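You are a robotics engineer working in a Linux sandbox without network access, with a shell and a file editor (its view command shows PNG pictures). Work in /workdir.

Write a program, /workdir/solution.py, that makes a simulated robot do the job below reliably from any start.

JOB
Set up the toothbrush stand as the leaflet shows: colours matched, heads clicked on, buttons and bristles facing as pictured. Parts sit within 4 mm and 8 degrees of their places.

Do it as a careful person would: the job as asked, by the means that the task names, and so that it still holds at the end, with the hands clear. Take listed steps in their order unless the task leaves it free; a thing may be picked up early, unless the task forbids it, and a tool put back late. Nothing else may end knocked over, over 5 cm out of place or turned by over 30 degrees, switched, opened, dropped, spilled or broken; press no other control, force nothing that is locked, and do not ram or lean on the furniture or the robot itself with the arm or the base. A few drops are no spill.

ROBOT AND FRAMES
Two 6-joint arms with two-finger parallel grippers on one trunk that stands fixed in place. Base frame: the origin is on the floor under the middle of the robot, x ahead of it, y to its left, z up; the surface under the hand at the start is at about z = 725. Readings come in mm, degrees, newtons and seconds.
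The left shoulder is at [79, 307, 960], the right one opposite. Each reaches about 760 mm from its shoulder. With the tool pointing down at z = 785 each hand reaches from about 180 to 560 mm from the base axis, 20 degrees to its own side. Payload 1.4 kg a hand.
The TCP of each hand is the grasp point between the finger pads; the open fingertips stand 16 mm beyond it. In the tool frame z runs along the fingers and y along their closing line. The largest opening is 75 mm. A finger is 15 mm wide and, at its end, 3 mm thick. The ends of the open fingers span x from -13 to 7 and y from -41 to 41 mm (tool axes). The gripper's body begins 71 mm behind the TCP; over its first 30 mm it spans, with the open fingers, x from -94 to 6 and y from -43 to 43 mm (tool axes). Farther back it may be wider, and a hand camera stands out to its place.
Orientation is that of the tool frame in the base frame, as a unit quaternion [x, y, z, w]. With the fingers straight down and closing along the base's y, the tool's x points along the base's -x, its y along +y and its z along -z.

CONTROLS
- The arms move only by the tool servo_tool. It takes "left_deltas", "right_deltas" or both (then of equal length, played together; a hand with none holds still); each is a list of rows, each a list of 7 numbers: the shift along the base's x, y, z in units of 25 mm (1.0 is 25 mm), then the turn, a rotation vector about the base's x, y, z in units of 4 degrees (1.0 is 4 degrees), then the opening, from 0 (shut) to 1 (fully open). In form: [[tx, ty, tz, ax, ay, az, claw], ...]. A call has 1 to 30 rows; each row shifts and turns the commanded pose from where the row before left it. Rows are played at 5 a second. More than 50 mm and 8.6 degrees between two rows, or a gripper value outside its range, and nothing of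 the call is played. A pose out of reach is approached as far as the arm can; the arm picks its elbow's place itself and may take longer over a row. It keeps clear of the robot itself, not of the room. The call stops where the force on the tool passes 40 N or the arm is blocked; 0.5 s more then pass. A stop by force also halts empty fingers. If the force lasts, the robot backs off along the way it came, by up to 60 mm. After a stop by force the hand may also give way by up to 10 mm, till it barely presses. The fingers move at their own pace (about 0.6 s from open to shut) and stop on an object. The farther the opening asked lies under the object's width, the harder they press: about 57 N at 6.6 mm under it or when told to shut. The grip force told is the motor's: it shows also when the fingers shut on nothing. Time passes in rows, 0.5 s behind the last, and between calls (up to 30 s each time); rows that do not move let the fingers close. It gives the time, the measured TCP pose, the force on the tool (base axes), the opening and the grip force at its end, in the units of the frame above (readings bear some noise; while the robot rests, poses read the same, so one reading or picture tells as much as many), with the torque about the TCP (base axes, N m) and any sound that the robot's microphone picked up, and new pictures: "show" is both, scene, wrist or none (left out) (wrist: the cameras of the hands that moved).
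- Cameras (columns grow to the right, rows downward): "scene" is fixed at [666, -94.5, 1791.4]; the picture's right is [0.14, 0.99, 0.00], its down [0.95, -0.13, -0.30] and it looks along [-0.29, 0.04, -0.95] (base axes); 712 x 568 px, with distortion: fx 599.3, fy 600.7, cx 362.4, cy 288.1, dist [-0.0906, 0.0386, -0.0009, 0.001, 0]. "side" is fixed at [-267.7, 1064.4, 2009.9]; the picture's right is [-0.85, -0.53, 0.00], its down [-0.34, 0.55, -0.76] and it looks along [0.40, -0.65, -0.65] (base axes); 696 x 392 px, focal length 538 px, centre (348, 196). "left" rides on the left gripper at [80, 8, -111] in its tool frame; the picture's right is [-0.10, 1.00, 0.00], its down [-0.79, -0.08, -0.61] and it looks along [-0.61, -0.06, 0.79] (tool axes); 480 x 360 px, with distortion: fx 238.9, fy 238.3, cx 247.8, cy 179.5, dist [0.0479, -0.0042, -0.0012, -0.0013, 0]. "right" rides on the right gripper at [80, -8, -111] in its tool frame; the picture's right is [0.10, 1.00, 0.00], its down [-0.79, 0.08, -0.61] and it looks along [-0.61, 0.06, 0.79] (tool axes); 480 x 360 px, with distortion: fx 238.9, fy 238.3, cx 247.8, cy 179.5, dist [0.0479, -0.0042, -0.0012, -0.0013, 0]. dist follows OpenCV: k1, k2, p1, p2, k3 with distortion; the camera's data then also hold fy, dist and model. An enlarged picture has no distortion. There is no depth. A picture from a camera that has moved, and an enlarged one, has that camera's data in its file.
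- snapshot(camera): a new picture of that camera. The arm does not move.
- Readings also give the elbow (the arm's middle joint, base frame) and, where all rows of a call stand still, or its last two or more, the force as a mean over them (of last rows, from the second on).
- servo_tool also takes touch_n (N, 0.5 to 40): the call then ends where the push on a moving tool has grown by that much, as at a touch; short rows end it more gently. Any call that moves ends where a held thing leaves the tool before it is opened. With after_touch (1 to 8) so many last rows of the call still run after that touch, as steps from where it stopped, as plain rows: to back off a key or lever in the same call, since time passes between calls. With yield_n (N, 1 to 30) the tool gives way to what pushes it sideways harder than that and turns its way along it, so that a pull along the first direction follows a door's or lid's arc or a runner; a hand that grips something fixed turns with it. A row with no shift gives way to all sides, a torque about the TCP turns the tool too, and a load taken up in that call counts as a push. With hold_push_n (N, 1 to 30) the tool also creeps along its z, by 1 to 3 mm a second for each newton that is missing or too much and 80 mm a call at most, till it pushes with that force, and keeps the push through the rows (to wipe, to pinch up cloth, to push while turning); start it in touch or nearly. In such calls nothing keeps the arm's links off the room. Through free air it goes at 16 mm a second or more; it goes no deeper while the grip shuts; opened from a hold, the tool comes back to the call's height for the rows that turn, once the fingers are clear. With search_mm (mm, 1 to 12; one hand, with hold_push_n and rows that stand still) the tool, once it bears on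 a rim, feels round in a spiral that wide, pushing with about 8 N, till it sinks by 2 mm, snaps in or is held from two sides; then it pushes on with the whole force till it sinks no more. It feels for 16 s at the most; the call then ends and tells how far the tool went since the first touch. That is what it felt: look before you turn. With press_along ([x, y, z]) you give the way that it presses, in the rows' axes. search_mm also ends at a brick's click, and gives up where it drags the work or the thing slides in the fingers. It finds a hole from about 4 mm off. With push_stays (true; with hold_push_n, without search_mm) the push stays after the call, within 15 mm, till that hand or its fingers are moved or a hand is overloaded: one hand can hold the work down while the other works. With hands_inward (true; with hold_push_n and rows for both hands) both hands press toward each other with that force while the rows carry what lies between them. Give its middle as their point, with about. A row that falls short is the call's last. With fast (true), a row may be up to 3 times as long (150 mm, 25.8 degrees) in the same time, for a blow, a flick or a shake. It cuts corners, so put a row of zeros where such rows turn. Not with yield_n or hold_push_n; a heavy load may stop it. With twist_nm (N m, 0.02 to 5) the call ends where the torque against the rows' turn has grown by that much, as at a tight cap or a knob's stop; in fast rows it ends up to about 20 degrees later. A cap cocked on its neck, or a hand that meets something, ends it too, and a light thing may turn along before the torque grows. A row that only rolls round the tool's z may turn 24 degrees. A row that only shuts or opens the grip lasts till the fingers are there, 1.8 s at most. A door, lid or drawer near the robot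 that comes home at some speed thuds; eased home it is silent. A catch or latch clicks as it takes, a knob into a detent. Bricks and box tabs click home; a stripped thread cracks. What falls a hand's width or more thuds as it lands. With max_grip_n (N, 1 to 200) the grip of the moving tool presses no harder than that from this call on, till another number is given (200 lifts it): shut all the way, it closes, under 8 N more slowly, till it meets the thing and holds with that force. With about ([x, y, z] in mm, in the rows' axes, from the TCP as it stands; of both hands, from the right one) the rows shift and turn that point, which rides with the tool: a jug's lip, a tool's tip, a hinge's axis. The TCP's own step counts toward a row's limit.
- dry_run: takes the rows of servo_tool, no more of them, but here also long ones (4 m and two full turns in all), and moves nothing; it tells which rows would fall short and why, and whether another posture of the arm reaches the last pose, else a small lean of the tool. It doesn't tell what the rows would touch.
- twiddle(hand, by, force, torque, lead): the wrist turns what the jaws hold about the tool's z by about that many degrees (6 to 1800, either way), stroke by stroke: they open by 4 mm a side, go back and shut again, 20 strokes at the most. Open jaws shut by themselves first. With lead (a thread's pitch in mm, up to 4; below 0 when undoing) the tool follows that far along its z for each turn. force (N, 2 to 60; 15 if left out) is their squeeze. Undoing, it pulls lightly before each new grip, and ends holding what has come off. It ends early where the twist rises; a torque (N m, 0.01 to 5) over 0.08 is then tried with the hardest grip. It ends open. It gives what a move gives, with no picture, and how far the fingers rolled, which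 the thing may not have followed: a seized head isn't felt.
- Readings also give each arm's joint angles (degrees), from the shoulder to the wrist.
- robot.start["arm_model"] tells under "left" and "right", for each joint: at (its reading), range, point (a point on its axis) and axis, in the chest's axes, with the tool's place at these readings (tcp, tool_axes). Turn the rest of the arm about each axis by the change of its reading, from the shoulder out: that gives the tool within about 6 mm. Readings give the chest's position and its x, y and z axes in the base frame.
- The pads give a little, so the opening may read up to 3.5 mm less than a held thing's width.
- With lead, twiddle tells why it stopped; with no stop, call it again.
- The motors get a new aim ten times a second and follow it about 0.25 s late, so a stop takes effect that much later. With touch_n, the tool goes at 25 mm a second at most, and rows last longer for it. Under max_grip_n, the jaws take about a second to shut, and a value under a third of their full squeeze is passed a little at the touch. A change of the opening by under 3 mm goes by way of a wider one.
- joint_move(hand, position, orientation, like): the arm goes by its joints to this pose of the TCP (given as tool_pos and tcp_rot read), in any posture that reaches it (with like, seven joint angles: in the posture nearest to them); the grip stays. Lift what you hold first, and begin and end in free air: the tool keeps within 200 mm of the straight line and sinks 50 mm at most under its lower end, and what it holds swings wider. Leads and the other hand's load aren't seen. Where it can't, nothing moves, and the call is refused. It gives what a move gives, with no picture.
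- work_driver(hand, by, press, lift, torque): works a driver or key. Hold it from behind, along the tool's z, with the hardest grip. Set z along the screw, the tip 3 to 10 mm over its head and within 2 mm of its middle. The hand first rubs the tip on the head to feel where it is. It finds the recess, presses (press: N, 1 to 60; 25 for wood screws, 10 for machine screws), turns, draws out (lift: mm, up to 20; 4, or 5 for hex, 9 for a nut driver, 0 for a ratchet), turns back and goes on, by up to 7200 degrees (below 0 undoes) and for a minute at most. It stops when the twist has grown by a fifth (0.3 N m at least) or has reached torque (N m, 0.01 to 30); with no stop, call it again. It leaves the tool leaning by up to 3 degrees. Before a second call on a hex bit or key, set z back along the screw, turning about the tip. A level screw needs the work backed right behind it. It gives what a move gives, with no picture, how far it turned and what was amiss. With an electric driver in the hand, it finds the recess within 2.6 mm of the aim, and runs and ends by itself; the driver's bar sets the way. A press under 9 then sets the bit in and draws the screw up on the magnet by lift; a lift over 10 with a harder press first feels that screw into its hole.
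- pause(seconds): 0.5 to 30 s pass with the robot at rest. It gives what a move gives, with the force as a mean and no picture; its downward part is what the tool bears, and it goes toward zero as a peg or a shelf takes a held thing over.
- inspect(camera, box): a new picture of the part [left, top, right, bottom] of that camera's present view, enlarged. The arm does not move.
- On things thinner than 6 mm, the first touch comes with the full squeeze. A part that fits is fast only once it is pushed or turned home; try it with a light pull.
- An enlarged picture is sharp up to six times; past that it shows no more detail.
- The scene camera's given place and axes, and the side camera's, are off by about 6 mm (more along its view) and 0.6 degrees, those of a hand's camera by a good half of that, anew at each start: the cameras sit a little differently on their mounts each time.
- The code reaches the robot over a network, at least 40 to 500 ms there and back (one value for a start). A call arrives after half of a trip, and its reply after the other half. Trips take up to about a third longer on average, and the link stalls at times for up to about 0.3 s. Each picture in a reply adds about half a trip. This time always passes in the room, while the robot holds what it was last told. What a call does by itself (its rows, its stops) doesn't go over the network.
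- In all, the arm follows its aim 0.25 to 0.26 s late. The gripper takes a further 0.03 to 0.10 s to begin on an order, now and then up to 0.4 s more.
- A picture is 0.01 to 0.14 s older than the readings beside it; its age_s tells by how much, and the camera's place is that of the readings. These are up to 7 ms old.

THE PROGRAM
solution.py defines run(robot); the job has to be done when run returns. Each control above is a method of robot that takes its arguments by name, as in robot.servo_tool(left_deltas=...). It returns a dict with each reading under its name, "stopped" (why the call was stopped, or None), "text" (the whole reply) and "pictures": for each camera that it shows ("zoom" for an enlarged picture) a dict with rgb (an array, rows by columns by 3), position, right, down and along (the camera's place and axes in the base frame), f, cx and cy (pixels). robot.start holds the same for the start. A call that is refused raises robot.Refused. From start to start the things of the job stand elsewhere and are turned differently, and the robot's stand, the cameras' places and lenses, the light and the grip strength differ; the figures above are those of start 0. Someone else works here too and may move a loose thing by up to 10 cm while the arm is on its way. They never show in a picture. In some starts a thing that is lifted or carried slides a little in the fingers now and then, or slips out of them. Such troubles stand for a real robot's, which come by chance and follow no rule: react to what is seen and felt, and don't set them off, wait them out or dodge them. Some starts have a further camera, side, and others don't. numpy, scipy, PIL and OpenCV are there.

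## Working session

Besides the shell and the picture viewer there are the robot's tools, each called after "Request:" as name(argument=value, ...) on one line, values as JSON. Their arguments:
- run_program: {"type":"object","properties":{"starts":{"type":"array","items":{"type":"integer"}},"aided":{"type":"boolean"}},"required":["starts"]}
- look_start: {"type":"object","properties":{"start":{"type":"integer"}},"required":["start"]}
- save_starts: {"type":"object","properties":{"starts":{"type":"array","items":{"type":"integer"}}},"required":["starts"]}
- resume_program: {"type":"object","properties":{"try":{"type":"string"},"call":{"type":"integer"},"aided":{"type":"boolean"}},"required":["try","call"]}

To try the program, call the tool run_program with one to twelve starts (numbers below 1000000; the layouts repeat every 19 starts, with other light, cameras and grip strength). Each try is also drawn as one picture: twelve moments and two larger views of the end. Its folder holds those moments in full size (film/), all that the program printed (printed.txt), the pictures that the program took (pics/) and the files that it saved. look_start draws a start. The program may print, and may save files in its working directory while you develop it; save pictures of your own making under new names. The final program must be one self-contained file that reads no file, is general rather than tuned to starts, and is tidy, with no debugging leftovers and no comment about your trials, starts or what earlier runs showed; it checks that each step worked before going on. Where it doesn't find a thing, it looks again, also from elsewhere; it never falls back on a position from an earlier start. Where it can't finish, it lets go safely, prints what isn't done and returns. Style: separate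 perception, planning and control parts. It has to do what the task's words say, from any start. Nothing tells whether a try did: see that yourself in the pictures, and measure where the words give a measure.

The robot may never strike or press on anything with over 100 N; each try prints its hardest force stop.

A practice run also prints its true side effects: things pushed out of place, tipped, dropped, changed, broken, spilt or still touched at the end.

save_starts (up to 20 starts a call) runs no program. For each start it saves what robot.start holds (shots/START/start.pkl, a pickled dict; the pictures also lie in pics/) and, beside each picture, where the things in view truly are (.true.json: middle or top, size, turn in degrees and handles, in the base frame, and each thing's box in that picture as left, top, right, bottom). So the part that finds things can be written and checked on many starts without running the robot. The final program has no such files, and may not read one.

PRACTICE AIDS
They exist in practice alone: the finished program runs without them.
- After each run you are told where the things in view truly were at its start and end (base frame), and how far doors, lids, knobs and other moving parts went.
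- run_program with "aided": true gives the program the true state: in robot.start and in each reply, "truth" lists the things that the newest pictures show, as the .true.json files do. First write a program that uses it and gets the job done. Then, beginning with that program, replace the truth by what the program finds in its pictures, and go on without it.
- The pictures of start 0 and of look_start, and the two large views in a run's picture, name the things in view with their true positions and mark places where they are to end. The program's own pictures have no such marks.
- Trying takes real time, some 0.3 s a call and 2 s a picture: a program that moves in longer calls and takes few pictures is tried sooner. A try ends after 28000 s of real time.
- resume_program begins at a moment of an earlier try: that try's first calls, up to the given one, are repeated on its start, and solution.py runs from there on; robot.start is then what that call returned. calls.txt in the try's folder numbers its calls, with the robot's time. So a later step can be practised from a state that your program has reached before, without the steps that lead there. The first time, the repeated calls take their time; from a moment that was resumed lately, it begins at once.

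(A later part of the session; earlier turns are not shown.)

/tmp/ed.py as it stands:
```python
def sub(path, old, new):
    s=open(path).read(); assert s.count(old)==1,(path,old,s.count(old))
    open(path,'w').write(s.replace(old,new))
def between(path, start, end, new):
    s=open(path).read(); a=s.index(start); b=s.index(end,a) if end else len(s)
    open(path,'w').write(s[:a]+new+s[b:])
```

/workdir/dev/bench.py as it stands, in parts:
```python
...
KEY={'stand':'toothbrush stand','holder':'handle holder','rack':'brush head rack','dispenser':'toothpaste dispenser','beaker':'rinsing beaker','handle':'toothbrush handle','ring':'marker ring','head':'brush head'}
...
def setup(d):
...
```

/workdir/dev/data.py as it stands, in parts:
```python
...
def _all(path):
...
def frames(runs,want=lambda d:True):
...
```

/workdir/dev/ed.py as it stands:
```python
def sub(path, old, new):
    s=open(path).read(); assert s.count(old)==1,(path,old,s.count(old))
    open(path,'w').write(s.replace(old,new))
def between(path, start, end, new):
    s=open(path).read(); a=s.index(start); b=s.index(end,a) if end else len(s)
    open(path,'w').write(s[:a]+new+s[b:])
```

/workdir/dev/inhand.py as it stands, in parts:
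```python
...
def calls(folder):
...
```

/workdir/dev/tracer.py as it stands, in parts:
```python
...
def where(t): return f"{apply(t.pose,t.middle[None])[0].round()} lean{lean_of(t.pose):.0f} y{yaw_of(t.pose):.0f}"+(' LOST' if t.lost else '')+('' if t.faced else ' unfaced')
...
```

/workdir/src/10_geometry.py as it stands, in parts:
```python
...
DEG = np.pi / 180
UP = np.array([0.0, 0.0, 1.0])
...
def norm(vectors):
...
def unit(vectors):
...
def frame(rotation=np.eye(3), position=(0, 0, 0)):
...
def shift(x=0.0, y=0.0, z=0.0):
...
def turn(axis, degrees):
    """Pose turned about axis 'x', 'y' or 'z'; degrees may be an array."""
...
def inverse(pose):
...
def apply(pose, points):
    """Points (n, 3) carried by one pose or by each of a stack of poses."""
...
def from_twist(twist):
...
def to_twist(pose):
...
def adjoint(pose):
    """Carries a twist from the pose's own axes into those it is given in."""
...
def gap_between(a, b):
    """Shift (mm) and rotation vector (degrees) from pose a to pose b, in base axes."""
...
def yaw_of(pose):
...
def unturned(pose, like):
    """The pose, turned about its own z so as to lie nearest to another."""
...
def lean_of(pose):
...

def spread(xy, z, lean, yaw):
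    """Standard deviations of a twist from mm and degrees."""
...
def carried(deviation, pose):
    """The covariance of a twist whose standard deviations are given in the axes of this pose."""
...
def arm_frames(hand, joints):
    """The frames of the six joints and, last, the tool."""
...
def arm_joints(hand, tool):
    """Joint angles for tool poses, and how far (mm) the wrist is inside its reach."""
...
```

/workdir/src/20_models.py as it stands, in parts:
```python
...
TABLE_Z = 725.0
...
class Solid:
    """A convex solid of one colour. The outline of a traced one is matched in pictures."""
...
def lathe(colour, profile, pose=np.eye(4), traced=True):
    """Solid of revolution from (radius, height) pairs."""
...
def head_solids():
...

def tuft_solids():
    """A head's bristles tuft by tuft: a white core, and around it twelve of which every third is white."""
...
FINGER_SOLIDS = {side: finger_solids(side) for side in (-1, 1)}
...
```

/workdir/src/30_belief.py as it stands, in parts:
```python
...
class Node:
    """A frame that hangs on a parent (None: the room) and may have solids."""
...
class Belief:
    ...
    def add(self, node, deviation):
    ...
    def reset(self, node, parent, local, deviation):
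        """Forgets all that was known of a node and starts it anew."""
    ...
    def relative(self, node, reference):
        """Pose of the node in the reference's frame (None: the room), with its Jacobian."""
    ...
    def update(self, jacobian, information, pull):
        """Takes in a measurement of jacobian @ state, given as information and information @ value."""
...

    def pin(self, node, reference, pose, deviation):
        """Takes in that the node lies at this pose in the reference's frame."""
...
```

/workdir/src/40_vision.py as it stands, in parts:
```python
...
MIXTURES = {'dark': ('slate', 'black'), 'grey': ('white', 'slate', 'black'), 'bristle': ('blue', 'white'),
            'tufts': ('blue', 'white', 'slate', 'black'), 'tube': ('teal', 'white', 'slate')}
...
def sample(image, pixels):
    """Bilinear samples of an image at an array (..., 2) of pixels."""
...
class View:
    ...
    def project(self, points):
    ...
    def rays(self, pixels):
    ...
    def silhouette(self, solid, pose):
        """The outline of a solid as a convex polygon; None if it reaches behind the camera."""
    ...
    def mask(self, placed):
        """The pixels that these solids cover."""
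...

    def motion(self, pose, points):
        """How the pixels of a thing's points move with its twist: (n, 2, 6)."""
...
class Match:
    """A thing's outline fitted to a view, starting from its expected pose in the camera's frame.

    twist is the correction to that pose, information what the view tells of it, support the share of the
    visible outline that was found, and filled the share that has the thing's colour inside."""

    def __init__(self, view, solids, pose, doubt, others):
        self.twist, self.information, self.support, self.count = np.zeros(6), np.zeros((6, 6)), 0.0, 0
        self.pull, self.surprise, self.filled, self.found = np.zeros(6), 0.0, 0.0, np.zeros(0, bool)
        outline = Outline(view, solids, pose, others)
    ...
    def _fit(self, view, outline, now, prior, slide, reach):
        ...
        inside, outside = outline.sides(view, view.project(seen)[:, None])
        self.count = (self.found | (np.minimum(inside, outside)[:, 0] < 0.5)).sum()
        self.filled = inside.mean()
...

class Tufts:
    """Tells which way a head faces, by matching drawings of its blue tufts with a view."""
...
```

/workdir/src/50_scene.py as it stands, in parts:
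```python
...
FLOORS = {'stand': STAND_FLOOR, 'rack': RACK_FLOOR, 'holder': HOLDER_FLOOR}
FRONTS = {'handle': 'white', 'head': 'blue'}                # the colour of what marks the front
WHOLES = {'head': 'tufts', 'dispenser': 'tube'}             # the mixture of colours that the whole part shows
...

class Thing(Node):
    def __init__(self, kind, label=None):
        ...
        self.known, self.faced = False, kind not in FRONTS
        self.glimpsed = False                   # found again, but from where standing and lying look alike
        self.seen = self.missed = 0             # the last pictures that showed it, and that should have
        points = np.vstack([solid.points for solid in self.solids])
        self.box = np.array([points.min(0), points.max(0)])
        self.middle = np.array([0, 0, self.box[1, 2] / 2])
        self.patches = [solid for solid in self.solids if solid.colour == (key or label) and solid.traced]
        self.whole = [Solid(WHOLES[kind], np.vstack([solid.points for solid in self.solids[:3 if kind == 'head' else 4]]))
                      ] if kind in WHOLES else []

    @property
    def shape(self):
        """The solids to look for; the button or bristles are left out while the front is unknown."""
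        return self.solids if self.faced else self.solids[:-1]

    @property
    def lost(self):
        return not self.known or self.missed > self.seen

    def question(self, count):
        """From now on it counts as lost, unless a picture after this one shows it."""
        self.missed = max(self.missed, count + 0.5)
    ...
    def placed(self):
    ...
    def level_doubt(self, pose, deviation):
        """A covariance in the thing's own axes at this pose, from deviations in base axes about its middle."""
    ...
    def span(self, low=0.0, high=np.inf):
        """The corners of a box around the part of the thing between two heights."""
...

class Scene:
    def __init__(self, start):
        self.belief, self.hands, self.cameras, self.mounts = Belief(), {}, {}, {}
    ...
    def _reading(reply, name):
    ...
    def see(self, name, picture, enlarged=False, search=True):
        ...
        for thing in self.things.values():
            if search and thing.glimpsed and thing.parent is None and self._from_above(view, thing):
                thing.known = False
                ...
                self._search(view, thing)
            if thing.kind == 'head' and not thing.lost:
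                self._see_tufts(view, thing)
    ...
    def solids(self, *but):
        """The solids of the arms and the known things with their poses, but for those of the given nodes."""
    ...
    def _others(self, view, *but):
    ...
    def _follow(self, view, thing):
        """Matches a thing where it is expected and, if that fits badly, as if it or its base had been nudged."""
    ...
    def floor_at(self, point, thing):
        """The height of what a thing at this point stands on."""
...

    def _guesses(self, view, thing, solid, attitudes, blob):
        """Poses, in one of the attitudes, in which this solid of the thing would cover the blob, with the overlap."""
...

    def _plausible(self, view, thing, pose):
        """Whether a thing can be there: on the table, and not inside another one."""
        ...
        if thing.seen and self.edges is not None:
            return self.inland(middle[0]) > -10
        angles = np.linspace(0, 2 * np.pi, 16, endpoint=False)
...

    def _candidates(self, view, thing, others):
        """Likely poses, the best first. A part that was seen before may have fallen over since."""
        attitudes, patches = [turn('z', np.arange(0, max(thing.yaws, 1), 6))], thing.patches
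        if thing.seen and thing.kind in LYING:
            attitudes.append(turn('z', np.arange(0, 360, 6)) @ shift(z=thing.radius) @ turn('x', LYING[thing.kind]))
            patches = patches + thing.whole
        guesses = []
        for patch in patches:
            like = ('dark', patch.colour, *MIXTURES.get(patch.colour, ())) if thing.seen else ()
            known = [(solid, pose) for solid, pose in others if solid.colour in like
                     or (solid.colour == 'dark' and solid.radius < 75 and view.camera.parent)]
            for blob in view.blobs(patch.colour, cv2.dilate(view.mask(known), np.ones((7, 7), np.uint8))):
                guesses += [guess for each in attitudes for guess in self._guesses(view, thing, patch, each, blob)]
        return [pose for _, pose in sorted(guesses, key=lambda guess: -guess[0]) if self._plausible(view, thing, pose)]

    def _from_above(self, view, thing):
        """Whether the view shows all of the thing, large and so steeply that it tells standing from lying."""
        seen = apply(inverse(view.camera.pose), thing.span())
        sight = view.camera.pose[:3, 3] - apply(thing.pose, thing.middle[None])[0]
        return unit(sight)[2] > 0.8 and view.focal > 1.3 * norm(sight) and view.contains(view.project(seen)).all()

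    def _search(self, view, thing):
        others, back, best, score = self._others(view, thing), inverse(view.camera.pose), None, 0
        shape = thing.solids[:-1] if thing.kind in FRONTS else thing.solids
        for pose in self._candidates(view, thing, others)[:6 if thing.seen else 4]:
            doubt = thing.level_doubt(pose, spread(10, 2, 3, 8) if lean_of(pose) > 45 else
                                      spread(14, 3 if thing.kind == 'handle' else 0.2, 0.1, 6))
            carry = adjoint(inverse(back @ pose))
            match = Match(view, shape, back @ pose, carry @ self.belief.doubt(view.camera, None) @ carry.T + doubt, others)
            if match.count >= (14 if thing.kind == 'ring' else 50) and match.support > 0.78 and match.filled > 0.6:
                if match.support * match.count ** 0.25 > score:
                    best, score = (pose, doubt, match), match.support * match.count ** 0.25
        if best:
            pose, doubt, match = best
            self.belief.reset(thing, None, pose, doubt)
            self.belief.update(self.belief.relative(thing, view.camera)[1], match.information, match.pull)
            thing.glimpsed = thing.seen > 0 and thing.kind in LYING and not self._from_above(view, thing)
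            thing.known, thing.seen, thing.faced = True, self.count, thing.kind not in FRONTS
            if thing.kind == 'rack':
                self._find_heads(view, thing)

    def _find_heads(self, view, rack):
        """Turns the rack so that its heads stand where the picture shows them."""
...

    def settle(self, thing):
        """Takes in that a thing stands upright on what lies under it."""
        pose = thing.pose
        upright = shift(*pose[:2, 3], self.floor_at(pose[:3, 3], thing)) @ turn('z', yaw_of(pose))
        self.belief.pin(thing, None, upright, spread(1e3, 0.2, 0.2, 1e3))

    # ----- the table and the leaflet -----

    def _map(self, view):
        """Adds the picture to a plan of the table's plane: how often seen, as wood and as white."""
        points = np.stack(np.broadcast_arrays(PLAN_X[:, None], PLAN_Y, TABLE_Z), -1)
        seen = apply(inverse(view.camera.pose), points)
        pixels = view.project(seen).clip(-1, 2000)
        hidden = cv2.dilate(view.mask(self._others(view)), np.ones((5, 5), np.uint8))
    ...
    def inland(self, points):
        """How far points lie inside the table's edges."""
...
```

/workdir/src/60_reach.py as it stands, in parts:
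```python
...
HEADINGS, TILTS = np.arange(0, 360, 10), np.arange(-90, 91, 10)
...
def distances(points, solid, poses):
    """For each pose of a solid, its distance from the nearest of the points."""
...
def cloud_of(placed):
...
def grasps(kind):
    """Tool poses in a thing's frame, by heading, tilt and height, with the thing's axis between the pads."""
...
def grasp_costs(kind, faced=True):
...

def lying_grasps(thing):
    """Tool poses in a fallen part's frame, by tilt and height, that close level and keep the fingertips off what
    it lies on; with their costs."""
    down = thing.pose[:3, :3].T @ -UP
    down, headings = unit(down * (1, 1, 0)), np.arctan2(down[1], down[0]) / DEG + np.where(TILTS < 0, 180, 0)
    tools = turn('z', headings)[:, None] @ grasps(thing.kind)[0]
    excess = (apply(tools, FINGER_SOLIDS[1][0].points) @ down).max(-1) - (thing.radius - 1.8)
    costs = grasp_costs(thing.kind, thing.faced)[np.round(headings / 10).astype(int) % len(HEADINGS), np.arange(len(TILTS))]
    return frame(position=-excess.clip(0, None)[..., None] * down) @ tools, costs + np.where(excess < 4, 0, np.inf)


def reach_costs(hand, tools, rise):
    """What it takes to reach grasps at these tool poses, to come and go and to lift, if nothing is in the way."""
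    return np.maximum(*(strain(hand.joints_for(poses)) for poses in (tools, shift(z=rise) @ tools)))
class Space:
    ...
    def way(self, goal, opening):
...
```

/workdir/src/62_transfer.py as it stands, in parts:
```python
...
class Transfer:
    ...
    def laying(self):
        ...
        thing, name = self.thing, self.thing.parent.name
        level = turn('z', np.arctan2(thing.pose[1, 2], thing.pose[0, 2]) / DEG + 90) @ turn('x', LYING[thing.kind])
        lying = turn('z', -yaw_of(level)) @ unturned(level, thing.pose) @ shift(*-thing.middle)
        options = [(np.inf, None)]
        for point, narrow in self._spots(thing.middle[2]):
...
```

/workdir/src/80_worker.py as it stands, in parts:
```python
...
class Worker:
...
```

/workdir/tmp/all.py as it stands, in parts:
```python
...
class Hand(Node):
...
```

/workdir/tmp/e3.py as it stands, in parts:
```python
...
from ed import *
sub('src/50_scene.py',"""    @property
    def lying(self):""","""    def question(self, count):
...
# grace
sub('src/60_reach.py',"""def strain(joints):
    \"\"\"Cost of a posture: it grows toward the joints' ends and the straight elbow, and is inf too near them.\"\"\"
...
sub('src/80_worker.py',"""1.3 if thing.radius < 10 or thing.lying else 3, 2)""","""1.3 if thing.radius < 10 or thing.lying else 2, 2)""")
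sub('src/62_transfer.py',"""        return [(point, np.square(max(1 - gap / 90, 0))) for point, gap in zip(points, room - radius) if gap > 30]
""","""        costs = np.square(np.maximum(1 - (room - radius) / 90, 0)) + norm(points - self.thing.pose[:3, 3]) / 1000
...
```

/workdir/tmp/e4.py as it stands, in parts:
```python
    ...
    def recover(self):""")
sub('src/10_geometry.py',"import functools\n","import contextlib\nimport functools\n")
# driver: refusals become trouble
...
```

View /workdir/tmp/v.png

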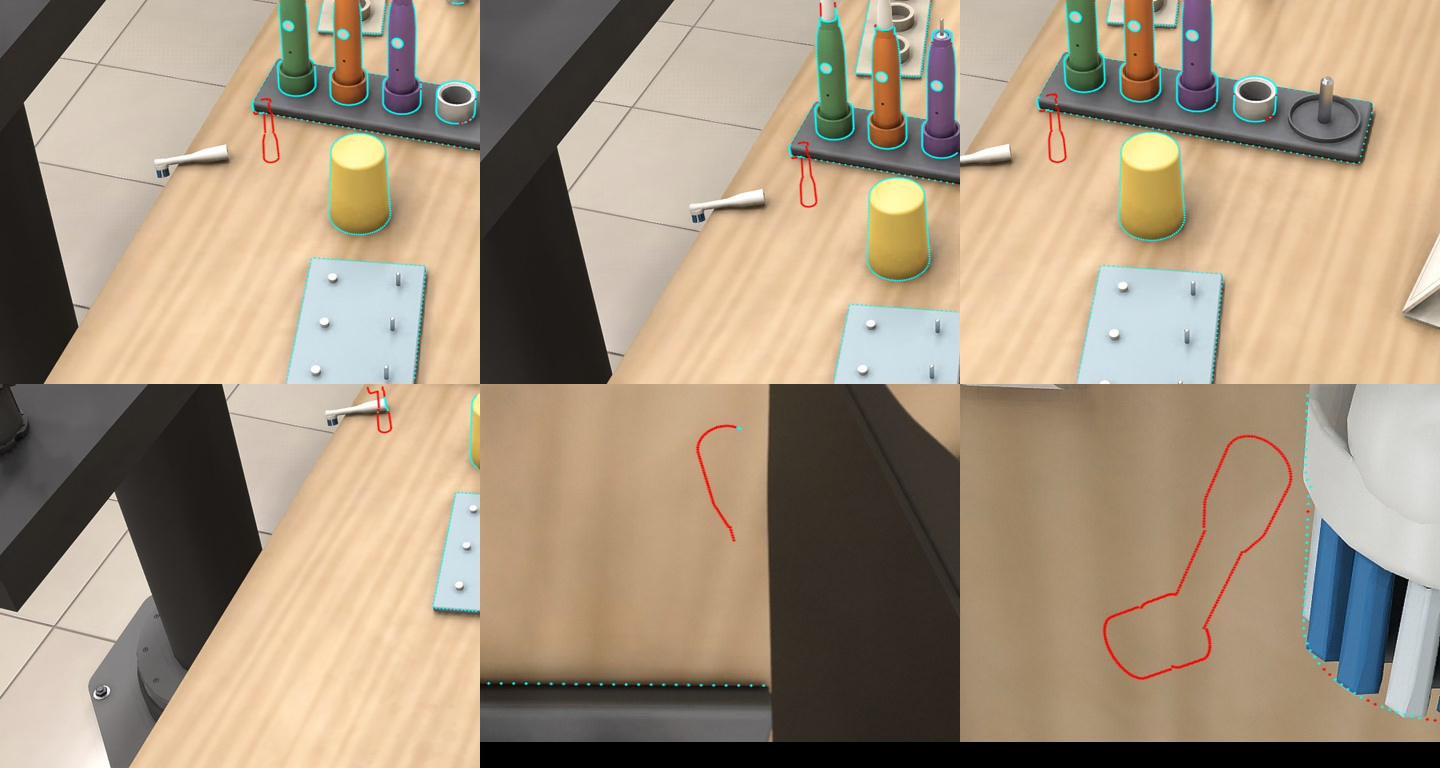

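```bash
cd /workdir; cp -r src tmp/src_before_search; python3 - <<'E'
import sys; sys.path.insert(0,'dev')
from ed import *
f='src/50_scene.py'
between(f,"FRONTS = {","class Thing",'''FRONTS = ('handle', 'head')                                 # the last solid of these marks the front
LYING = {'handle': 91, 'dispenser': 90, 'beaker': 93, 'ring': 90, 'head': 91}       # the lean of a fallen part
PLAN_X, PLAN_Y = np.arange(100, 1000, 5.0), np.arange(-700, 700, 5.0)


''')
between(f,"        self.glimpsed = False  ","    @property\n    def lost",'''        self.seen = self.missed = 0             # the last pictures that showed it, and that should have
        self.clues = []                         # the last pictures in which it was found anew
        self.glimpsed = False                   # found anew, but from one side only: it may stand or lie
        points = np.vstack([solid.points for solid in self.solids])
        self.box = np.array([points.min(0), points.max(0)])
        self.middle = np.array([0, 0, self.box[1, 2] / 2])
        self.plain = {'handle': self.solids[:-1], 'head': plain_head_solids()}.get(kind, self.solids)
        self.patches = [solid for solid in self.solids if solid.colour == (key or label) and solid.traced]
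        if kind == 'head':
            self.patches = [Solid('blue', self.solids[-1].points), Solid('tufts', points[points[:, 1] > -7.2])]
        elif kind == 'dispenser':
            self.patches.append(Solid('tube', points))

    @property
    def shape(self):
        """The solids to look for; the button or bristles are left out while the front is unknown."""
        return self.solids if self.faced else self.plain

''')
sub(f,"class Scene:\n",'''class Clue:
    """A view together with what was known when it was taken, so that guesses can be tried on it later."""

    def __init__(self, view, camera_doubt, others):
        self.view, self.camera, self.doubt, self.others = view, view.camera.pose, camera_doubt, others

    def match(self, thing, pose, doubt):
        pose = inverse(self.camera) @ pose
        carry = adjoint(inverse(pose))
        return Match(self.view, thing.plain, pose, carry @ self.doubt @ carry.T + doubt, self.others)

    def side(self, pose):
        """The direction from which it shows a thing at this pose."""
        return unit(self.camera[:3, 3] - pose[:3, 3])


class Scene:
''')
between(f,"            if search and thing.glimpsed and","            if thing.kind == 'head' and not thing.lost",'''            if search and (thing.lost or thing.glimpsed) and thing.parent is None:
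                self._search(view, thing)
''')
between(f,"    def _guesses(self","    def _plausible",'''    def _guesses(self, view, thing, patch, attitudes, blob):
        """Poses, in one of the attitudes, in which a patch of the thing would lie at the blob; each with its fit."""
        camera, moments = view.camera.pose, cv2.moments(blob)
        ray = camera[:3, :3] @ view.rays(np.array([moments['m10'], moments['m01']]) / moments['m00'])
        if ray[2] > -0.1:
            return []
        centres, floor = apply(attitudes, patch.centre[None])[:, 0], TABLE_Z
        for _ in range(2):
            points = camera[:3, 3] + np.outer(floor + centres[:, 2] - camera[2, 3], ray / ray[2])
            floor = self.floor_at(points.mean(0), thing)
        poses = frame(position=points - centres) @ attitudes
        seen = inverse(camera) @ poses
        fits = view.stems(seen) if patch.colour == 'blue' else view.overlaps(patch, seen, blob)
        peaks = ndimage.maximum_filter1d(fits, 9, mode='wrap')
        return [(fit, pose) for fit, peak, pose in zip(fits, peaks, poses) if fit == peak > 0.3]

''')
sub(f,"return self.inland(middle[0]) > -10","return self.inland(middle[0]) > -20")
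between(f,"    def _candidates(self","    def _find_heads",'''    def _candidates(self, view, thing, others):
        """Likely poses. A part that was seen before may have fallen over since."""
        attitudes = [turn('z', np.arange(0, 360 if thing.kind == 'head' else max(thing.yaws, 1), 6))]
        if thing.seen and thing.kind in LYING:
            fallen = turn('z', np.arange(0, 360, 6)) @ shift(z=thing.radius) @ turn('x', LYING[thing.kind])
            attitudes.append(np.vstack([fallen @ turn('z', roll) for roll in ((90, 180, 270) if thing.kind == 'head' else (0,))]))
        poses = []
        for patch in thing.patches if thing.seen else [patch for patch in thing.patches[:2] if thing.kind != 'head']:
            like = ('dark', 'bristle', patch.colour, *MIXTURES.get(patch.colour, ())) if thing.seen else ()
            known = [(solid, pose) for solid, pose in others if solid.colour in like
                     or (solid.colour == 'dark' and solid.radius < 75 and view.camera.parent)]
            blobs = view.blobs(patch.colour, cv2.dilate(view.mask(known), np.ones((7, 7), np.uint8)))
            for each in attitudes:
                guesses = [guess for blob in blobs for guess in self._guesses(view, thing, patch, each, blob)]
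                ranked = (pose for _, pose in sorted(guesses, key=lambda guess: -guess[0]))
                poses += itertools.islice((pose for pose in ranked if self._plausible(view, thing, pose)),
                                          4 // len(thing.patches) + (len(thing.patches) > 2))
        return poses

    def _search(self, view, thing):
        """Takes the pose that fits best in this view and in the last ones that showed the thing."""
        clue, options = Clue(view, self.belief.doubt(view.camera, None), self._others(view, thing)), []
        for pose in self._candidates(view, thing, clue.others) + ([] if thing.lost else [thing.pose]):
            doubt = thing.level_doubt(pose, spread(10, 3, 4, 8) if lean_of(pose) > 45 else
                                      spread(14, 3 if thing.kind == 'handle' else 0.2, 0.1, 6))
            match = clue.match(thing, pose, doubt)
            if match.count >= (14 if thing.kind == 'ring' else 45) and match.support > 0.78 and match.filled > 0.6:
                earlier = [each.match(thing, pose @ from_twist(match.twist), doubt / 3) for each in thing.clues]
                worth = match.length + sum(max(each.length, 0) for each in earlier)
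                options.append((worth * (0.95 if lean_of(pose) > 45 else 1), pose, doubt, match, earlier))
        if not options:
            return
        _, pose, doubt, match, earlier = max(options, key=lambda option: option[0])
        self.belief.reset(thing, None, pose, doubt)
        self.belief.update(self.belief.relative(thing, view.camera)[1], match.information, match.pull)
        confirmed = match.count >= 40 and any(each.count >= 40 and each.support > 0.75 and old.side(pose) @ clue.side(pose) < 0.87
                                              for each, old in zip(earlier, thing.clues))
        thing.glimpsed = thing.seen > 0 and thing.kind in LYING and not confirmed
        thing.clues = thing.clues[-2:] + [clue] if thing.glimpsed else []
        thing.known, thing.seen, thing.faced = True, self.count, thing.kind not in FRONTS
        if thing.kind == 'rack':
            self._find_heads(view, thing)

''')
between(f,"    def settle(self","    # ----- the table",'''    def settle(self, thing):
        """Takes in that a thing stands or lies flat on what is under it, unless it lies across an edge."""
        pose = thing.pose
        if not thing.lying:
            rest = shift(*pose[:2, 3], self.floor_at(pose[:3, 3], thing)) @ turn('z', yaw_of(pose))
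            return self.belief.pin(thing, None, rest, spread(1e3, 0.2, 0.2, 1e3))
        floors = {self.floor_at(point, thing) for point in thing.span()}
        rest = shift(*pose[:2, 3], min(floors) + thing.radius) @ laid_flat(pose, LYING[thing.kind])
        offset, rotation = gap_between(pose, rest)
        if len(floors) == 1 and abs(offset[2]) < 7 and norm(rotation) < 7:
            self.belief.pin(thing, None, rest, spread(1e3, 0.4, 1, 1e3), frame(pose[:3, :3].T))

''')
between('src/30_belief.py',"    def pin(self",None,'''    def pin(self, node, reference, pose, deviation, axes=np.eye(4)):
        """Takes in that the node lies at this pose in the reference's frame. The deviations are along the node's own
        axes, or along others given in its frame."""
        now, jacobian = self.relative(node, reference)
        information = np.linalg.inv(carried(deviation, axes))
        self.update(jacobian, information, information @ to_twist(inverse(now) @ pose))


''')
sub('src/10_geometry.py',"def spread(",'''def laid_flat(pose, lean):
    """The nearest attitude with this lean."""
    return unturned(turn('z', np.arctan2(pose[1, 2], pose[0, 2]) / DEG + 90) @ turn('x', lean), pose)


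def spread(''')
sub('src/20_models.py',"def tuft_solids",'''def plain_head_solids():
    """A head that may face any way."""
    return [head_solids()[0], lathe('white', [(3.9, 32.4), (3.35, 57)]), lathe('bristle', [(13, 57), (13, 71)], traced=False)]


def tuft_solids''')
f='src/40_vision.py'
sub(f,"    def motion(self",'''    def overlaps(self, solid, poses, blob):
        """How well the solid, at each of the poses, covers a blob: their shared area over their joint one."""
        area, fits = cv2.contourArea(blob), np.zeros(len(poses))
        for index, pose in enumerate(poses):
            polygon = self.silhouette(solid, pose)
            if polygon is None or (index == 0 and not 0.15 < area / cv2.contourArea(polygon) < 3):
                break
            shared = cv2.intersectConvexConvex(polygon, blob)[0]
            fits[index] = shared / (cv2.contourArea(polygon) + area - shared)
        return fits

    def stems(self, poses):
        """For heads at these poses: how much paler it is along their stems than beside them."""
        stems = apply(poses, np.outer(np.arange(4, 56, 4), UP))
        aside = 11 * unit(np.cross(stems, poses[:, None, :3, 2]))
        inside, left, right = (sample(self.share['grey'], self.project(stems + side * aside)) for side in (0, -1, 1))
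        return (inside - (left + right) / 2).mean(1)

    def motion(self''')
sub(f,"""    twist is the correction to that pose, information what the view tells of it, support the share of the
    visible outline that was found, and filled the share that has the thing's colour inside.\"\"\"""","""    twist is the correction to that pose, information what the view tells of it, support the share of the
    visible outline that was found, length how many more mm of it were found than missed, and filled the
    share that has the thing's colour inside.\"\"\"""")
sub(f,"self.pull, self.surprise, self.filled, self.found = np.zeros(6), 0.0, 0.0, np.zeros(0, bool)","self.pull, self.surprise, self.filled, self.length, self.found = np.zeros(6), 0.0, 0.0, 0.0, np.zeros(0, bool)")
between(f,"        self.count = (self.found |","class Tufts",'''        expected = self.found | (np.minimum(inside, outside)[:, 0] < 0.5)
        self.count, self.filled = expected.sum(), inside.mean()
        self.support, self.length = self.found.sum() / max(self.count, 1), outline.pitch @ (2 * self.found - expected)


''')
between('src/60_reach.py',"def lying_grasps","def reach_costs",'''def lying_grasps(thing):
    """Tool poses in a fallen part's frame, by tilt and height, that close level and keep the fingertips off what
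    it lies on; with their costs."""
    pose = thing.pose
    headings = np.arctan2(-pose[2, 1], -pose[2, 0]) / DEG + np.where(TILTS < 0, 180, 0)
    tools = pose @ turn('z', headings)[:, None] @ grasps(thing.kind)[0]
    floor = max(TABLE_Z, apply(pose, thing.solids[0].points)[:, 2].min())
    rise = (floor + 2 - apply(tools, FINGER_SOLIDS[1][0].points)[..., 2].min(-1)).clip(0, None)
    costs = grasp_costs(thing.kind, thing.faced)[np.round(headings / 10).astype(int) % len(HEADINGS), np.arange(len(TILTS))]
    return inverse(pose) @ shift(z=rise) @ tools, costs


''')
between('src/62_transfer.py',"        level = turn('z', np.arctan2(thing","        options = [(np.inf, None)]","""        lying = turn('z', -np.arctan2(thing.pose[1, 2], thing.pose[0, 2]) / DEG) @ laid_flat(thing.pose, LYING[thing.kind])
        lying = lying @ shift(*-thing.middle)
""")
E
grep -n "\.miss\b" -r src dev | head; cat > dev/searchtest.py <<'E'
"searchtest.py RUN name from to : runs the search on recorded views"
from data import *
import time
def run(run,name,a,b,draw=False):
    sc=None; th=None
    for d in frames([run],lambda d:a<=d['n']<=b):
        if sc is None:
            sc=Scene.__new__(Scene); sc.belief=Belief(); sc.count=5; sc.things={}; sc.hands={}
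            cam=sc.belief.add(Node('cam',np.eye(4)),np.zeros(6))
            kind,label=(name.split()[::-1]+[None])[:2]; th=sc.belief.add(Thing(kind,label),np.zeros(6)); th.seen=1
        v,back,nodes,others=setup(d); v.camera=cam; sc.belief.reset(cam,None,d['cam'],d['camdoubt']); sc.edges=d['edges']; sc.count+=1
        for t in nodes: t.known=t.name not in d['lost']; t.seen=1
        sc.things={t.name:t for t in nodes if t.name!=name}; sc.things[name]=th
        sc._others=lambda view,*but:others(next((t for t in nodes if t.name==name),None))
        t0=time.time()
        if th.known: sc._follow(v,th)
        sc._search(v,th)
        if th.seen==sc.count:
            T=d['truth'] or []; T=T['things'] if isinstance(T,dict) else T; m=apply(th.pose,th.middle[None])[0]
            c=min([x for x in T if x['name']==KEY[th.kind]],key=lambda x:norm(x['centre']-m),default=None)
            print('  ',d['n'],d['name'],'z'*d['zoom'],m.round(),f'lean {lean_of(th.pose):.0f}','glimpsed' if th.glimpsed else 'SURE',c and (c['centre'],c['tilt']),f'{time.time()-t0:.1f}s')
            if not th.glimpsed: return
CASES=[('017_start101','purple handle',125,135),('017_start101','purple ring',261,272),('017_start101','third head',465,480),('017_start101','dispenser',540,550),
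('017_start104','beaker',57,70),('017_start104','orange handle',134,146),('017_start104','orange ring',286,296),('017_start104','first head',413,466),('017_start104','green handle',560,690),('017_start104','orange handle',770,790),('017_start104','second head',770,805),
('017_start105','orange handle',70,80),('017_start105','green ring',136,146),('017_start105','third head',293,330),('017_start105','beaker',395,425),
('017_start106','orange ring',257,285),('017_start106','third head',500,520),('017_start106','third head',598,690),('017_start106','dispenser',700,710)]
if __name__=='__main__':
    for c in (CASES[eval('np.s_[%s]'%sys.argv[1])] if len(sys.argv)>1 else CASES): print(c,flush=True); run(*c)
E
(timeout 570 python3 dev/searchtest.py 0:9 > tmp/s1.txt 2>&1 &); timeout 570 python3 dev/searchtest.py 9: > tmp/s2.txt 2>&1; sleep 20; cat tmp/s1.txt tmp/s2.txt
```

```text
('017_start101', 'purple handle', 125, 135)
   126 scene  [350. 204. 805.] lean 0 glimpsed ([355.0, 197.0, 805.0], 0) 0.2s
   128 right  [351. 205. 801.] lean 0 SURE ([356.0, 197.0, 805.0], 0) 0.4s
('017_start101', 'purple ring', 261, 272)
   265 scene z [ 224. -362.  737.] lean 0 glimpsed ([230.0, -367.0, 737.0], 0) 0.3s
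   267 right  [ 224. -362.  737.] lean 0 glimpsed ([230.0, -367.0, 737.0], 0) 0.5s
   268 right z [ 224. -362.  737.] lean 0 glimpsed ([230.0, -367.0, 737.0], 0) 0.8s
   270 right  [ 224. -362.  737.] lean 0 glimpsed ([230.0, -367.0, 737.0], 0) 1.3s
   272 right  [ 224. -362.  737.] lean 0 glimpsed ([230.0, -367.0, 737.0], 0) 1.0s
('017_start101', 'third head', 465, 480)
   469 scene z [ 262. -380.  740.] lean 92 glimpsed ([293.0, -390.0, 768.0], 0) 0.6s
   471 right  [ 289. -387.  768.] lean 0 SURE ([293.0, -390.0, 768.0], 0) 0.7s
('017_start101', 'dispenser', 540, 550)
   541 scene  [461. 150. 739.] lean 91 glimpsed ([466.0, 144.0, 738.0], 91) 0.9s
   543 right  [460. 150. 738.] lean 91 SURE ([466.0, 144.0, 738.0], 91) 1.3s
('017_start104', 'beaker', 57, 70)
   63 scene  [536.   9. 751.] lean 92 glimpsed ([539.0, 9.0, 752.0], 92) 0.3s
   66 right  [534.   7. 756.] lean 92 SURE ([539.0, 9.0, 752.0], 92) 0.5s
('017_start104', 'orange handle', 134, 146)
   139 scene z [488. 273. 804.] lean 0 glimpsed ([493.0, 272.0, 805.0], 0) 0.3s
   141 left  [490. 271. 804.] lean 0 SURE ([493.0, 272.0, 805.0], 0) 0.5s
('017_start104', 'orange ring', 286, 296)
   287 scene  [ 667. -318.  729.] lean 0 glimpsed ([670.0, -312.0, 729.0], 0) 0.2s
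   289 right  [ 667. -318.  729.] lean 0 glimpsed ([670.0, -312.0, 729.0], 0) 0.4s
   290 right z [ 667. -318.  729.] lean 0 glimpsed ([670.0, -312.0, 729.0], 0) 0.7s
   292 right  [ 666. -318.  729.] lean 0 glimpsed ([670.0, -312.0, 729.0], 0) 0.4s
   294 right  [ 666. -317.  729.] lean 0 glimpsed ([670.0, -312.0, 729.0], 0) 0.6s
   295 right z [ 666. -318.  729.] lean 0 SURE ([670.0, -312.0, 729.0], 0) 1.0s
('017_start104', 'first head', 413, 466)
   418 scene z [ 546. -127.  731.] lean 89 glimpsed ([558.0, -153.0, 760.0], 0) 0.5s
   422 right z [ 556. -156.  760.] lean 0 SURE ([558.0, -153.0, 760.0], 0) 1.4s
('017_start104', 'green handle', 560, 690)
('017_start104', 'orange handle', 770, 790)
('017_start104', 'second head', 770, 805)
('017_start105', 'orange handle', 70, 80)
   71 scene  [441.  99. 736.] lean 89 glimpsed ([448.0, 95.0, 736.0], 92) 0.2s
   73 left  [439.  99. 737.] lean 91 SURE ([448.0, 95.0, 736.0], 92) 0.6s
('017_start105', 'green ring', 136, 146)
   137 scene  [ 417. -147.  734.] lean 89 glimpsed ([424.0, -156.0, 729.0], 0) 0.2s
   139 right  [ 414. -152.  729.] lean 0 glimpsed ([424.0, -156.0, 729.0], 0) 0.4s
   140 right z [ 414. -152.  729.] lean 0 glimpsed ([424.0, -156.0, 729.0], 0) 0.6s
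   141 right  [ 414. -152.  729.] lean 0 glimpsed ([424.0, -156.0, 729.0], 0) 1.0s
   143 right  [ 414. -152.  729.] lean 0 glimpsed ([424.0, -156.0, 729.0], 0) 1.0s
   144 right z [ 414. -152.  729.] lean 0 glimpsed ([424.0, -156.0, 729.0], 0) 1.3s
   146 right z [ 414. -152.  729.] lean 0 glimpsed ([424.0, -156.0, 729.0], 0) 1.4s
('017_start105', 'third head', 293, 330)
   299 scene z [ 418. -238.  739.] lean 95 glimpsed ([435.0, -226.0, 760.0], 0) 0.4s
   300 scene z [ 418. -238.  739.] lean 95 glimpsed ([435.0, -226.0, 760.0], 0) 0.8s
   301 scene z [ 418. -239.  739.] lean 95 glimpsed ([435.0, -226.0, 760.0], 0) 1.0s
   302 scene z [ 418. -238.  738.] lean 97 glimpsed ([435.0, -226.0, 760.0], 0) 1.4s
   313 scene  [ 418. -238.  738.] lean 97 glimpsed ([435.0, -226.0, 760.0], 0) 0.1s
   316 right  [ 427. -220.  760.] lean 0 SURE ([435.0, -226.0, 760.0], 0) 1.0s
('017_start105', 'beaker', 395, 425)
   396 scene  [ 513. -344.  763.] lean 0 glimpsed ([523.0, -349.0, 763.0], 0) 0.2s
   398 right  [ 512. -345.  763.] lean 0 SURE ([523.0, -349.0, 763.0], 0) 0.5s
('017_start106', 'orange ring', 257, 285)
   258 scene  [ 663. -305.  734.] lean 91 glimpsed ([663.0, -303.0, 729.0], 0) 0.1s
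   260 right  [ 664. -301.  729.] lean 0 glimpsed ([663.0, -303.0, 729.0], 0) 0.4s
   261 right z [ 664. -301.  729.] lean 0 glimpsed ([663.0, -303.0, 729.0], 0) 0.8s
   263 right  [ 664. -301.  729.] lean 0 glimpsed ([663.0, -303.0, 729.0], 0) 0.9s
   265 right  [ 663. -301.  729.] lean 0 SURE ([663.0, -303.0, 729.0], 0) 1.0s
('017_start106', 'third head', 500, 520)
   505 scene z [545. -44. 760.] lean 0 glimpsed ([545.0, -48.0, 760.0], 0) 0.7s
   508 right  [545. -44. 760.] lean 0 glimpsed ([545.0, -48.0, 760.0], 0) 0.7s
   509 right z [545. -43. 760.] lean 0 SURE ([545.0, -48.0, 760.0], 0) 1.3s
('017_start106', 'third head', 598, 690)
   600 scene z [306. -45. 732.] lean 92 glimpsed ([308.0, -46.0, 727.0], 95) 0.2s
   601 scene z [306. -45. 732.] lean 93 glimpsed ([308.0, -46.0, 727.0], 95) 0.7s
   602 scene z [306. -45. 732.] lean 93 glimpsed ([308.0, -46.0, 727.0], 95) 0.2s
   603 scene z [306. -45. 732.] lean 93 glimpsed ([308.0, -46.0, 727.0], 95) 0.3s
   605 scene z [306. -45. 732.] lean 92 glimpsed ([308.0, -46.0, 727.0], 95) 0.2s
   623 left  [306. -44. 731.] lean 95 glimpsed ([308.0, -46.0, 727.0], 95) 0.1s
   624 right  [306. -44. 730.] lean 94 SURE ([308.0, -46.0, 727.0], 95) 0.4s
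('017_start106', 'dispenser', 700, 710)
   701 scene  [418. 331. 739.] lean 86 glimpsed ([425.0, 319.0, 743.0], 86) 0.6s
   703 left  [421. 323. 742.] lean 86 SURE ([425.0, 319.0, 743.0], 86) 1.2s
```

```bash
cd /workdir; python3 - <<'E'
import sys; sys.path.insert(0,'dev')
from ed import *
sub('src/50_scene.py',"        thing.clues = thing.clues[-2:] + [clue] if thing.glimpsed else []\n","""        rivals = [old for old in thing.clues if old.side(pose) @ clue.side(pose) > 0.97]
        clues = [old for old in thing.clues if old not in rivals] + [max([clue] + rivals, key=lambda each: each.scale(pose))]
        thing.clues = clues[-3:] if thing.glimpsed else []
""")
sub('src/50_scene.py',"""        return unit(self.camera[:3, 3] - pose[:3, 3])
""","""        return unit(self.camera[:3, 3] - pose[:3, 3])

    def scale(self, pose):
        return self.view.focal / norm(self.camera[:3, 3] - pose[:3, 3])
""")
E
python3 - <<'E'
import sys; sys.path.insert(0,'/workdir/dev')
from data import *
print([(d['n'],d['name']) for d in frames(['017_start104'])][-5:])
E
grep -c . runs/017_start104/log.txt; python3 dev/searchtest.py 1:2; python3 dev/searchtest.py 6:7
```

```text
[(421, 'right'), (422, 'right'), (424, 'right'), (425, 'right'), (427, 'right')]
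1010
('017_start101', 'purple ring', 261, 272)
   265 scene z [ 224. -362.  737.] lean 0 glimpsed ([230.0, -367.0, 737.0], 0) 0.3s
   267 right  [ 224. -362.  737.] lean 0 glimpsed ([230.0, -367.0, 737.0], 0) 0.6s
   268 right z [ 224. -362.  737.] lean 0 glimpsed ([230.0, -367.0, 737.0], 0) 0.7s
   270 right  [ 224. -362.  737.] lean 0 glimpsed ([230.0, -367.0, 737.0], 0) 0.9s
   272 right  [ 224. -362.  737.] lean 0 glimpsed ([230.0, -367.0, 737.0], 0) 0.9s
('017_start104', 'orange ring', 286, 296)
   287 scene  [ 667. -318.  729.] lean 0 glimpsed ([670.0, -312.0, 729.0], 0) 0.2s
   289 right  [ 667. -318.  729.] lean 0 glimpsed ([670.0, -312.0, 729.0], 0) 0.3s
   290 right z [ 667. -318.  729.] lean 0 glimpsed ([670.0, -312.0, 729.0], 0) 0.7s
   292 right  [ 666. -318.  729.] lean 0 glimpsed ([670.0, -312.0, 729.0], 0) 0.3s
   294 right  [ 666. -317.  729.] lean 0 glimpsed ([670.0, -312.0, 729.0], 0) 0.7s
   295 right z [ 666. -318.  729.] lean 0 SURE ([670.0, -312.0, 729.0], 0) 1.1s
```

```bash
cd /workdir; python3 - <<'E'
import sys; sys.path.insert(0,'dev')
from ed import *
sub('src/50_scene.py',"""                poses += itertools.islice((pose for pose in ranked if self._plausible(view, thing, pose)),
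                                          4 // len(thing.patches) + (len(thing.patches) > 2))
""","""                poses += itertools.islice((pose for pose in ranked if self._plausible(view, thing, pose)), 4)
""")
E
python3 - <<'E'
import sys; sys.path.insert(0,'/workdir/dev')
from data import *
from data import _all
import glob
for f in sorted(glob.glob('/workdir/runs/01[2-7]*/calls.pkl')):
    for n,(name,k,r) in enumerate(_all(f)):
        if "robot's body" in r.get('text',''):
            line=[l for l in r['text'].split('\n') if 'body' in l][0]; h='left' if line.startswith('left') else 'right'
            R=Scene._reading(r,h); H=Hand(h,R); H.opening=r[h+'_width']
            pts=cloud_of([(BEAM,np.eye(4))])
            g=[round(float(distances(pts,s,p[None])[0])) for s,p in H.placed()]
            big=[round(float(cdist(apply(p,s.cloud),pts).min())) for s,p in H.placed()][:7]
            print(f.split('/')[3],n,h,R[:3,3].round(),H.joints.round(),big,line[-60:])
E
```

```text
013_start21 212 left [261. 206. 902.] [-26. -32.  59.  29.   3.  -7.] [53, 213, 158, 108, 146, 92, 73] ould meet the robot's body; short by 6.0 mm and 1.0 degrees)
013_start21 263 left [260. 238. 927.] [-19. -33.  52.  41.   5. -11.] [54, 249, 189, 137, 176, 124, 107] uld meet the robot's body; short by 10.0 mm and 2.0 degrees)
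013_start30 311 left [189.  98. 852.] [-68. -17.  64.  16.  26. -44.] [58, 162, 100, 38, 78, 35, 24] ould meet the robot's body; short by 5.0 mm and 1.0 degrees)
017_start101 266 right [ 242. -345.  905.] [-15. -24.  50.  47.   3.  -7.] [59, 243, 178, 119, 160, 124, 110] ould meet the robot's body; short by 6.0 mm and 1.0 degrees)
017_start101 269 right [ 242. -344.  904.] [-15. -24.  50.  46.   3.  -7.] [59, 243, 177, 118, 160, 123, 110] ould meet the robot's body; short by 7.0 mm and 5.0 degrees)
017_start101 271 right [ 242. -344.  904.] [-15. -24.  50.  46.   3.  -7.] [59, 243, 177, 118, 160, 123, 110] ould meet the robot's body; short by 7.0 mm and 7.0 degrees)
```

```bash
cd /workdir; python3 - <<'E'
import sys; sys.path.insert(0,'/workdir/dev')
from data import *
from data import _all
import glob
rows=[]
for f in sorted(glob.glob('/workdir/runs/01[2-7]*/calls.pkl')):
    for n,(name,k,r) in enumerate(_all(f)):
        if name!='servo_tool': continue
        for h in HANDS:
            if h+'_deltas' not in k: continue
            R=Scene._reading(r,h); j=arm_joints(h,R)[0]; F=arm_frames(h,j)
            cam=apply(R,np.array([[80,8 if h=='left' else -8,-111.]]))[0]
            loc=apply(inverse(F[1]),cam[None])[0]; b=apply(inverse(F[0]),cam[None])[0]
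            beam=np.linalg.norm(cam-np.clip(cam,(90,-432,798),(152,432,862)))
            bad=any(l.startswith(h) and "robot's body" in l for l in r['text'].split('\n'))
            rows.append((bad,*loc,*b,beam))
R=np.array(rows); print(len(R)); print(R[R[:,0]>0].round())
ok=R[R[:,0]==0]
print(ok[np.argsort(ok[:,4])[:14]].round()); print(ok[np.argsort(ok[:,1])[:8]].round()); print(ok[np.argsort(ok[:,7])[:6]].round())
E
```

```text
5356
[[   1.   56.   -4.  -48.   93.   -4.  -11.   87.]
 [   1.   68.  -11.  -16.   86.  -11.   23.  121.]
 [   1.   97.  -48. -101.  143.  -48.  -68.   37.]
 [   1.   65.  -20.   -1.   80.  -20.   26.  124.]
 [   1.   65.  -20.   -1.   80.  -20.   26.  124.]
 [   1.   65.  -20.   -1.   80.  -20.   26.  124.]]
[[   0.   75.  -19.   36.   69.  -19.   67.  165.]
 [   0.   37.   37.  -48.   79.   37.  -13.   85.]
 [   0.   51.   35.  -37.   83.   35.    2.  100.]
 [   0.   68.  -11.  -17.   86.  -11.   23.  121.]
 [   0.   70.   50.  -27.   95.   50.   -9.   90.]
 [   0.   72.   -1.  -35.  100.   -1.    5.  104.]
 [   0.   72.   75.  -72.  101.   75.  -63.   47.]
 [   0.   27.    5.  -79.  101.    5.  -21.   77.]
 [   0.  124.  -44.   65.  101.  -44.  114.  212.]
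 [   0.   73.   75.  -71.  102.   75.  -61.   49.]
 [   0.   78.   77.  -76.  103.   77.  -70.   44.]
 [   0.   95.   74.  -96.  105.   74. -105.   35.]
 [   0.   85.   74.  -86.  105.   74.  -86.   37.]
 [   0.   84.    8.  -35.  105.    8.   32.  131.]]
[[   0.   27.    5.  -79.  101.    5.  -21.   77.]
 [   0.   37.   37.  -48.   79.   37.  -13.   85.]
 [   0.   51.   35.  -37.   83.   35.    2.  100.]
 [   0.   59.   25. -120.  131.   25.  -75.   42.]
 [   0.   62.   21. -105.  135.   21.  -40.   73.]
 [   0.   68.  -11.  -17.   86.  -11.   23.  121.]
 [   0.   70.   50.  -27.   95.   50.   -9.   90.]
 [   0.   72.   75.  -72.  101.   75.  -63.   47.]]
[[   0.  119.  -19.  -83.  127.  -19.  -97.   33.]
 [   0.  117.   -6.  -83.  126.   -6.  -97.   33.]
 [   0.  279.  -75.   34.  293.  -75.  -66.   34.]
 [   0.   95.   74.  -96.  105.   74. -105.   35.]
 [   0.  102.   74.  -99.  106.   74. -113.   36.]
 [   0.  102.   74.  -99.  106.   74. -113.   36.]]
```

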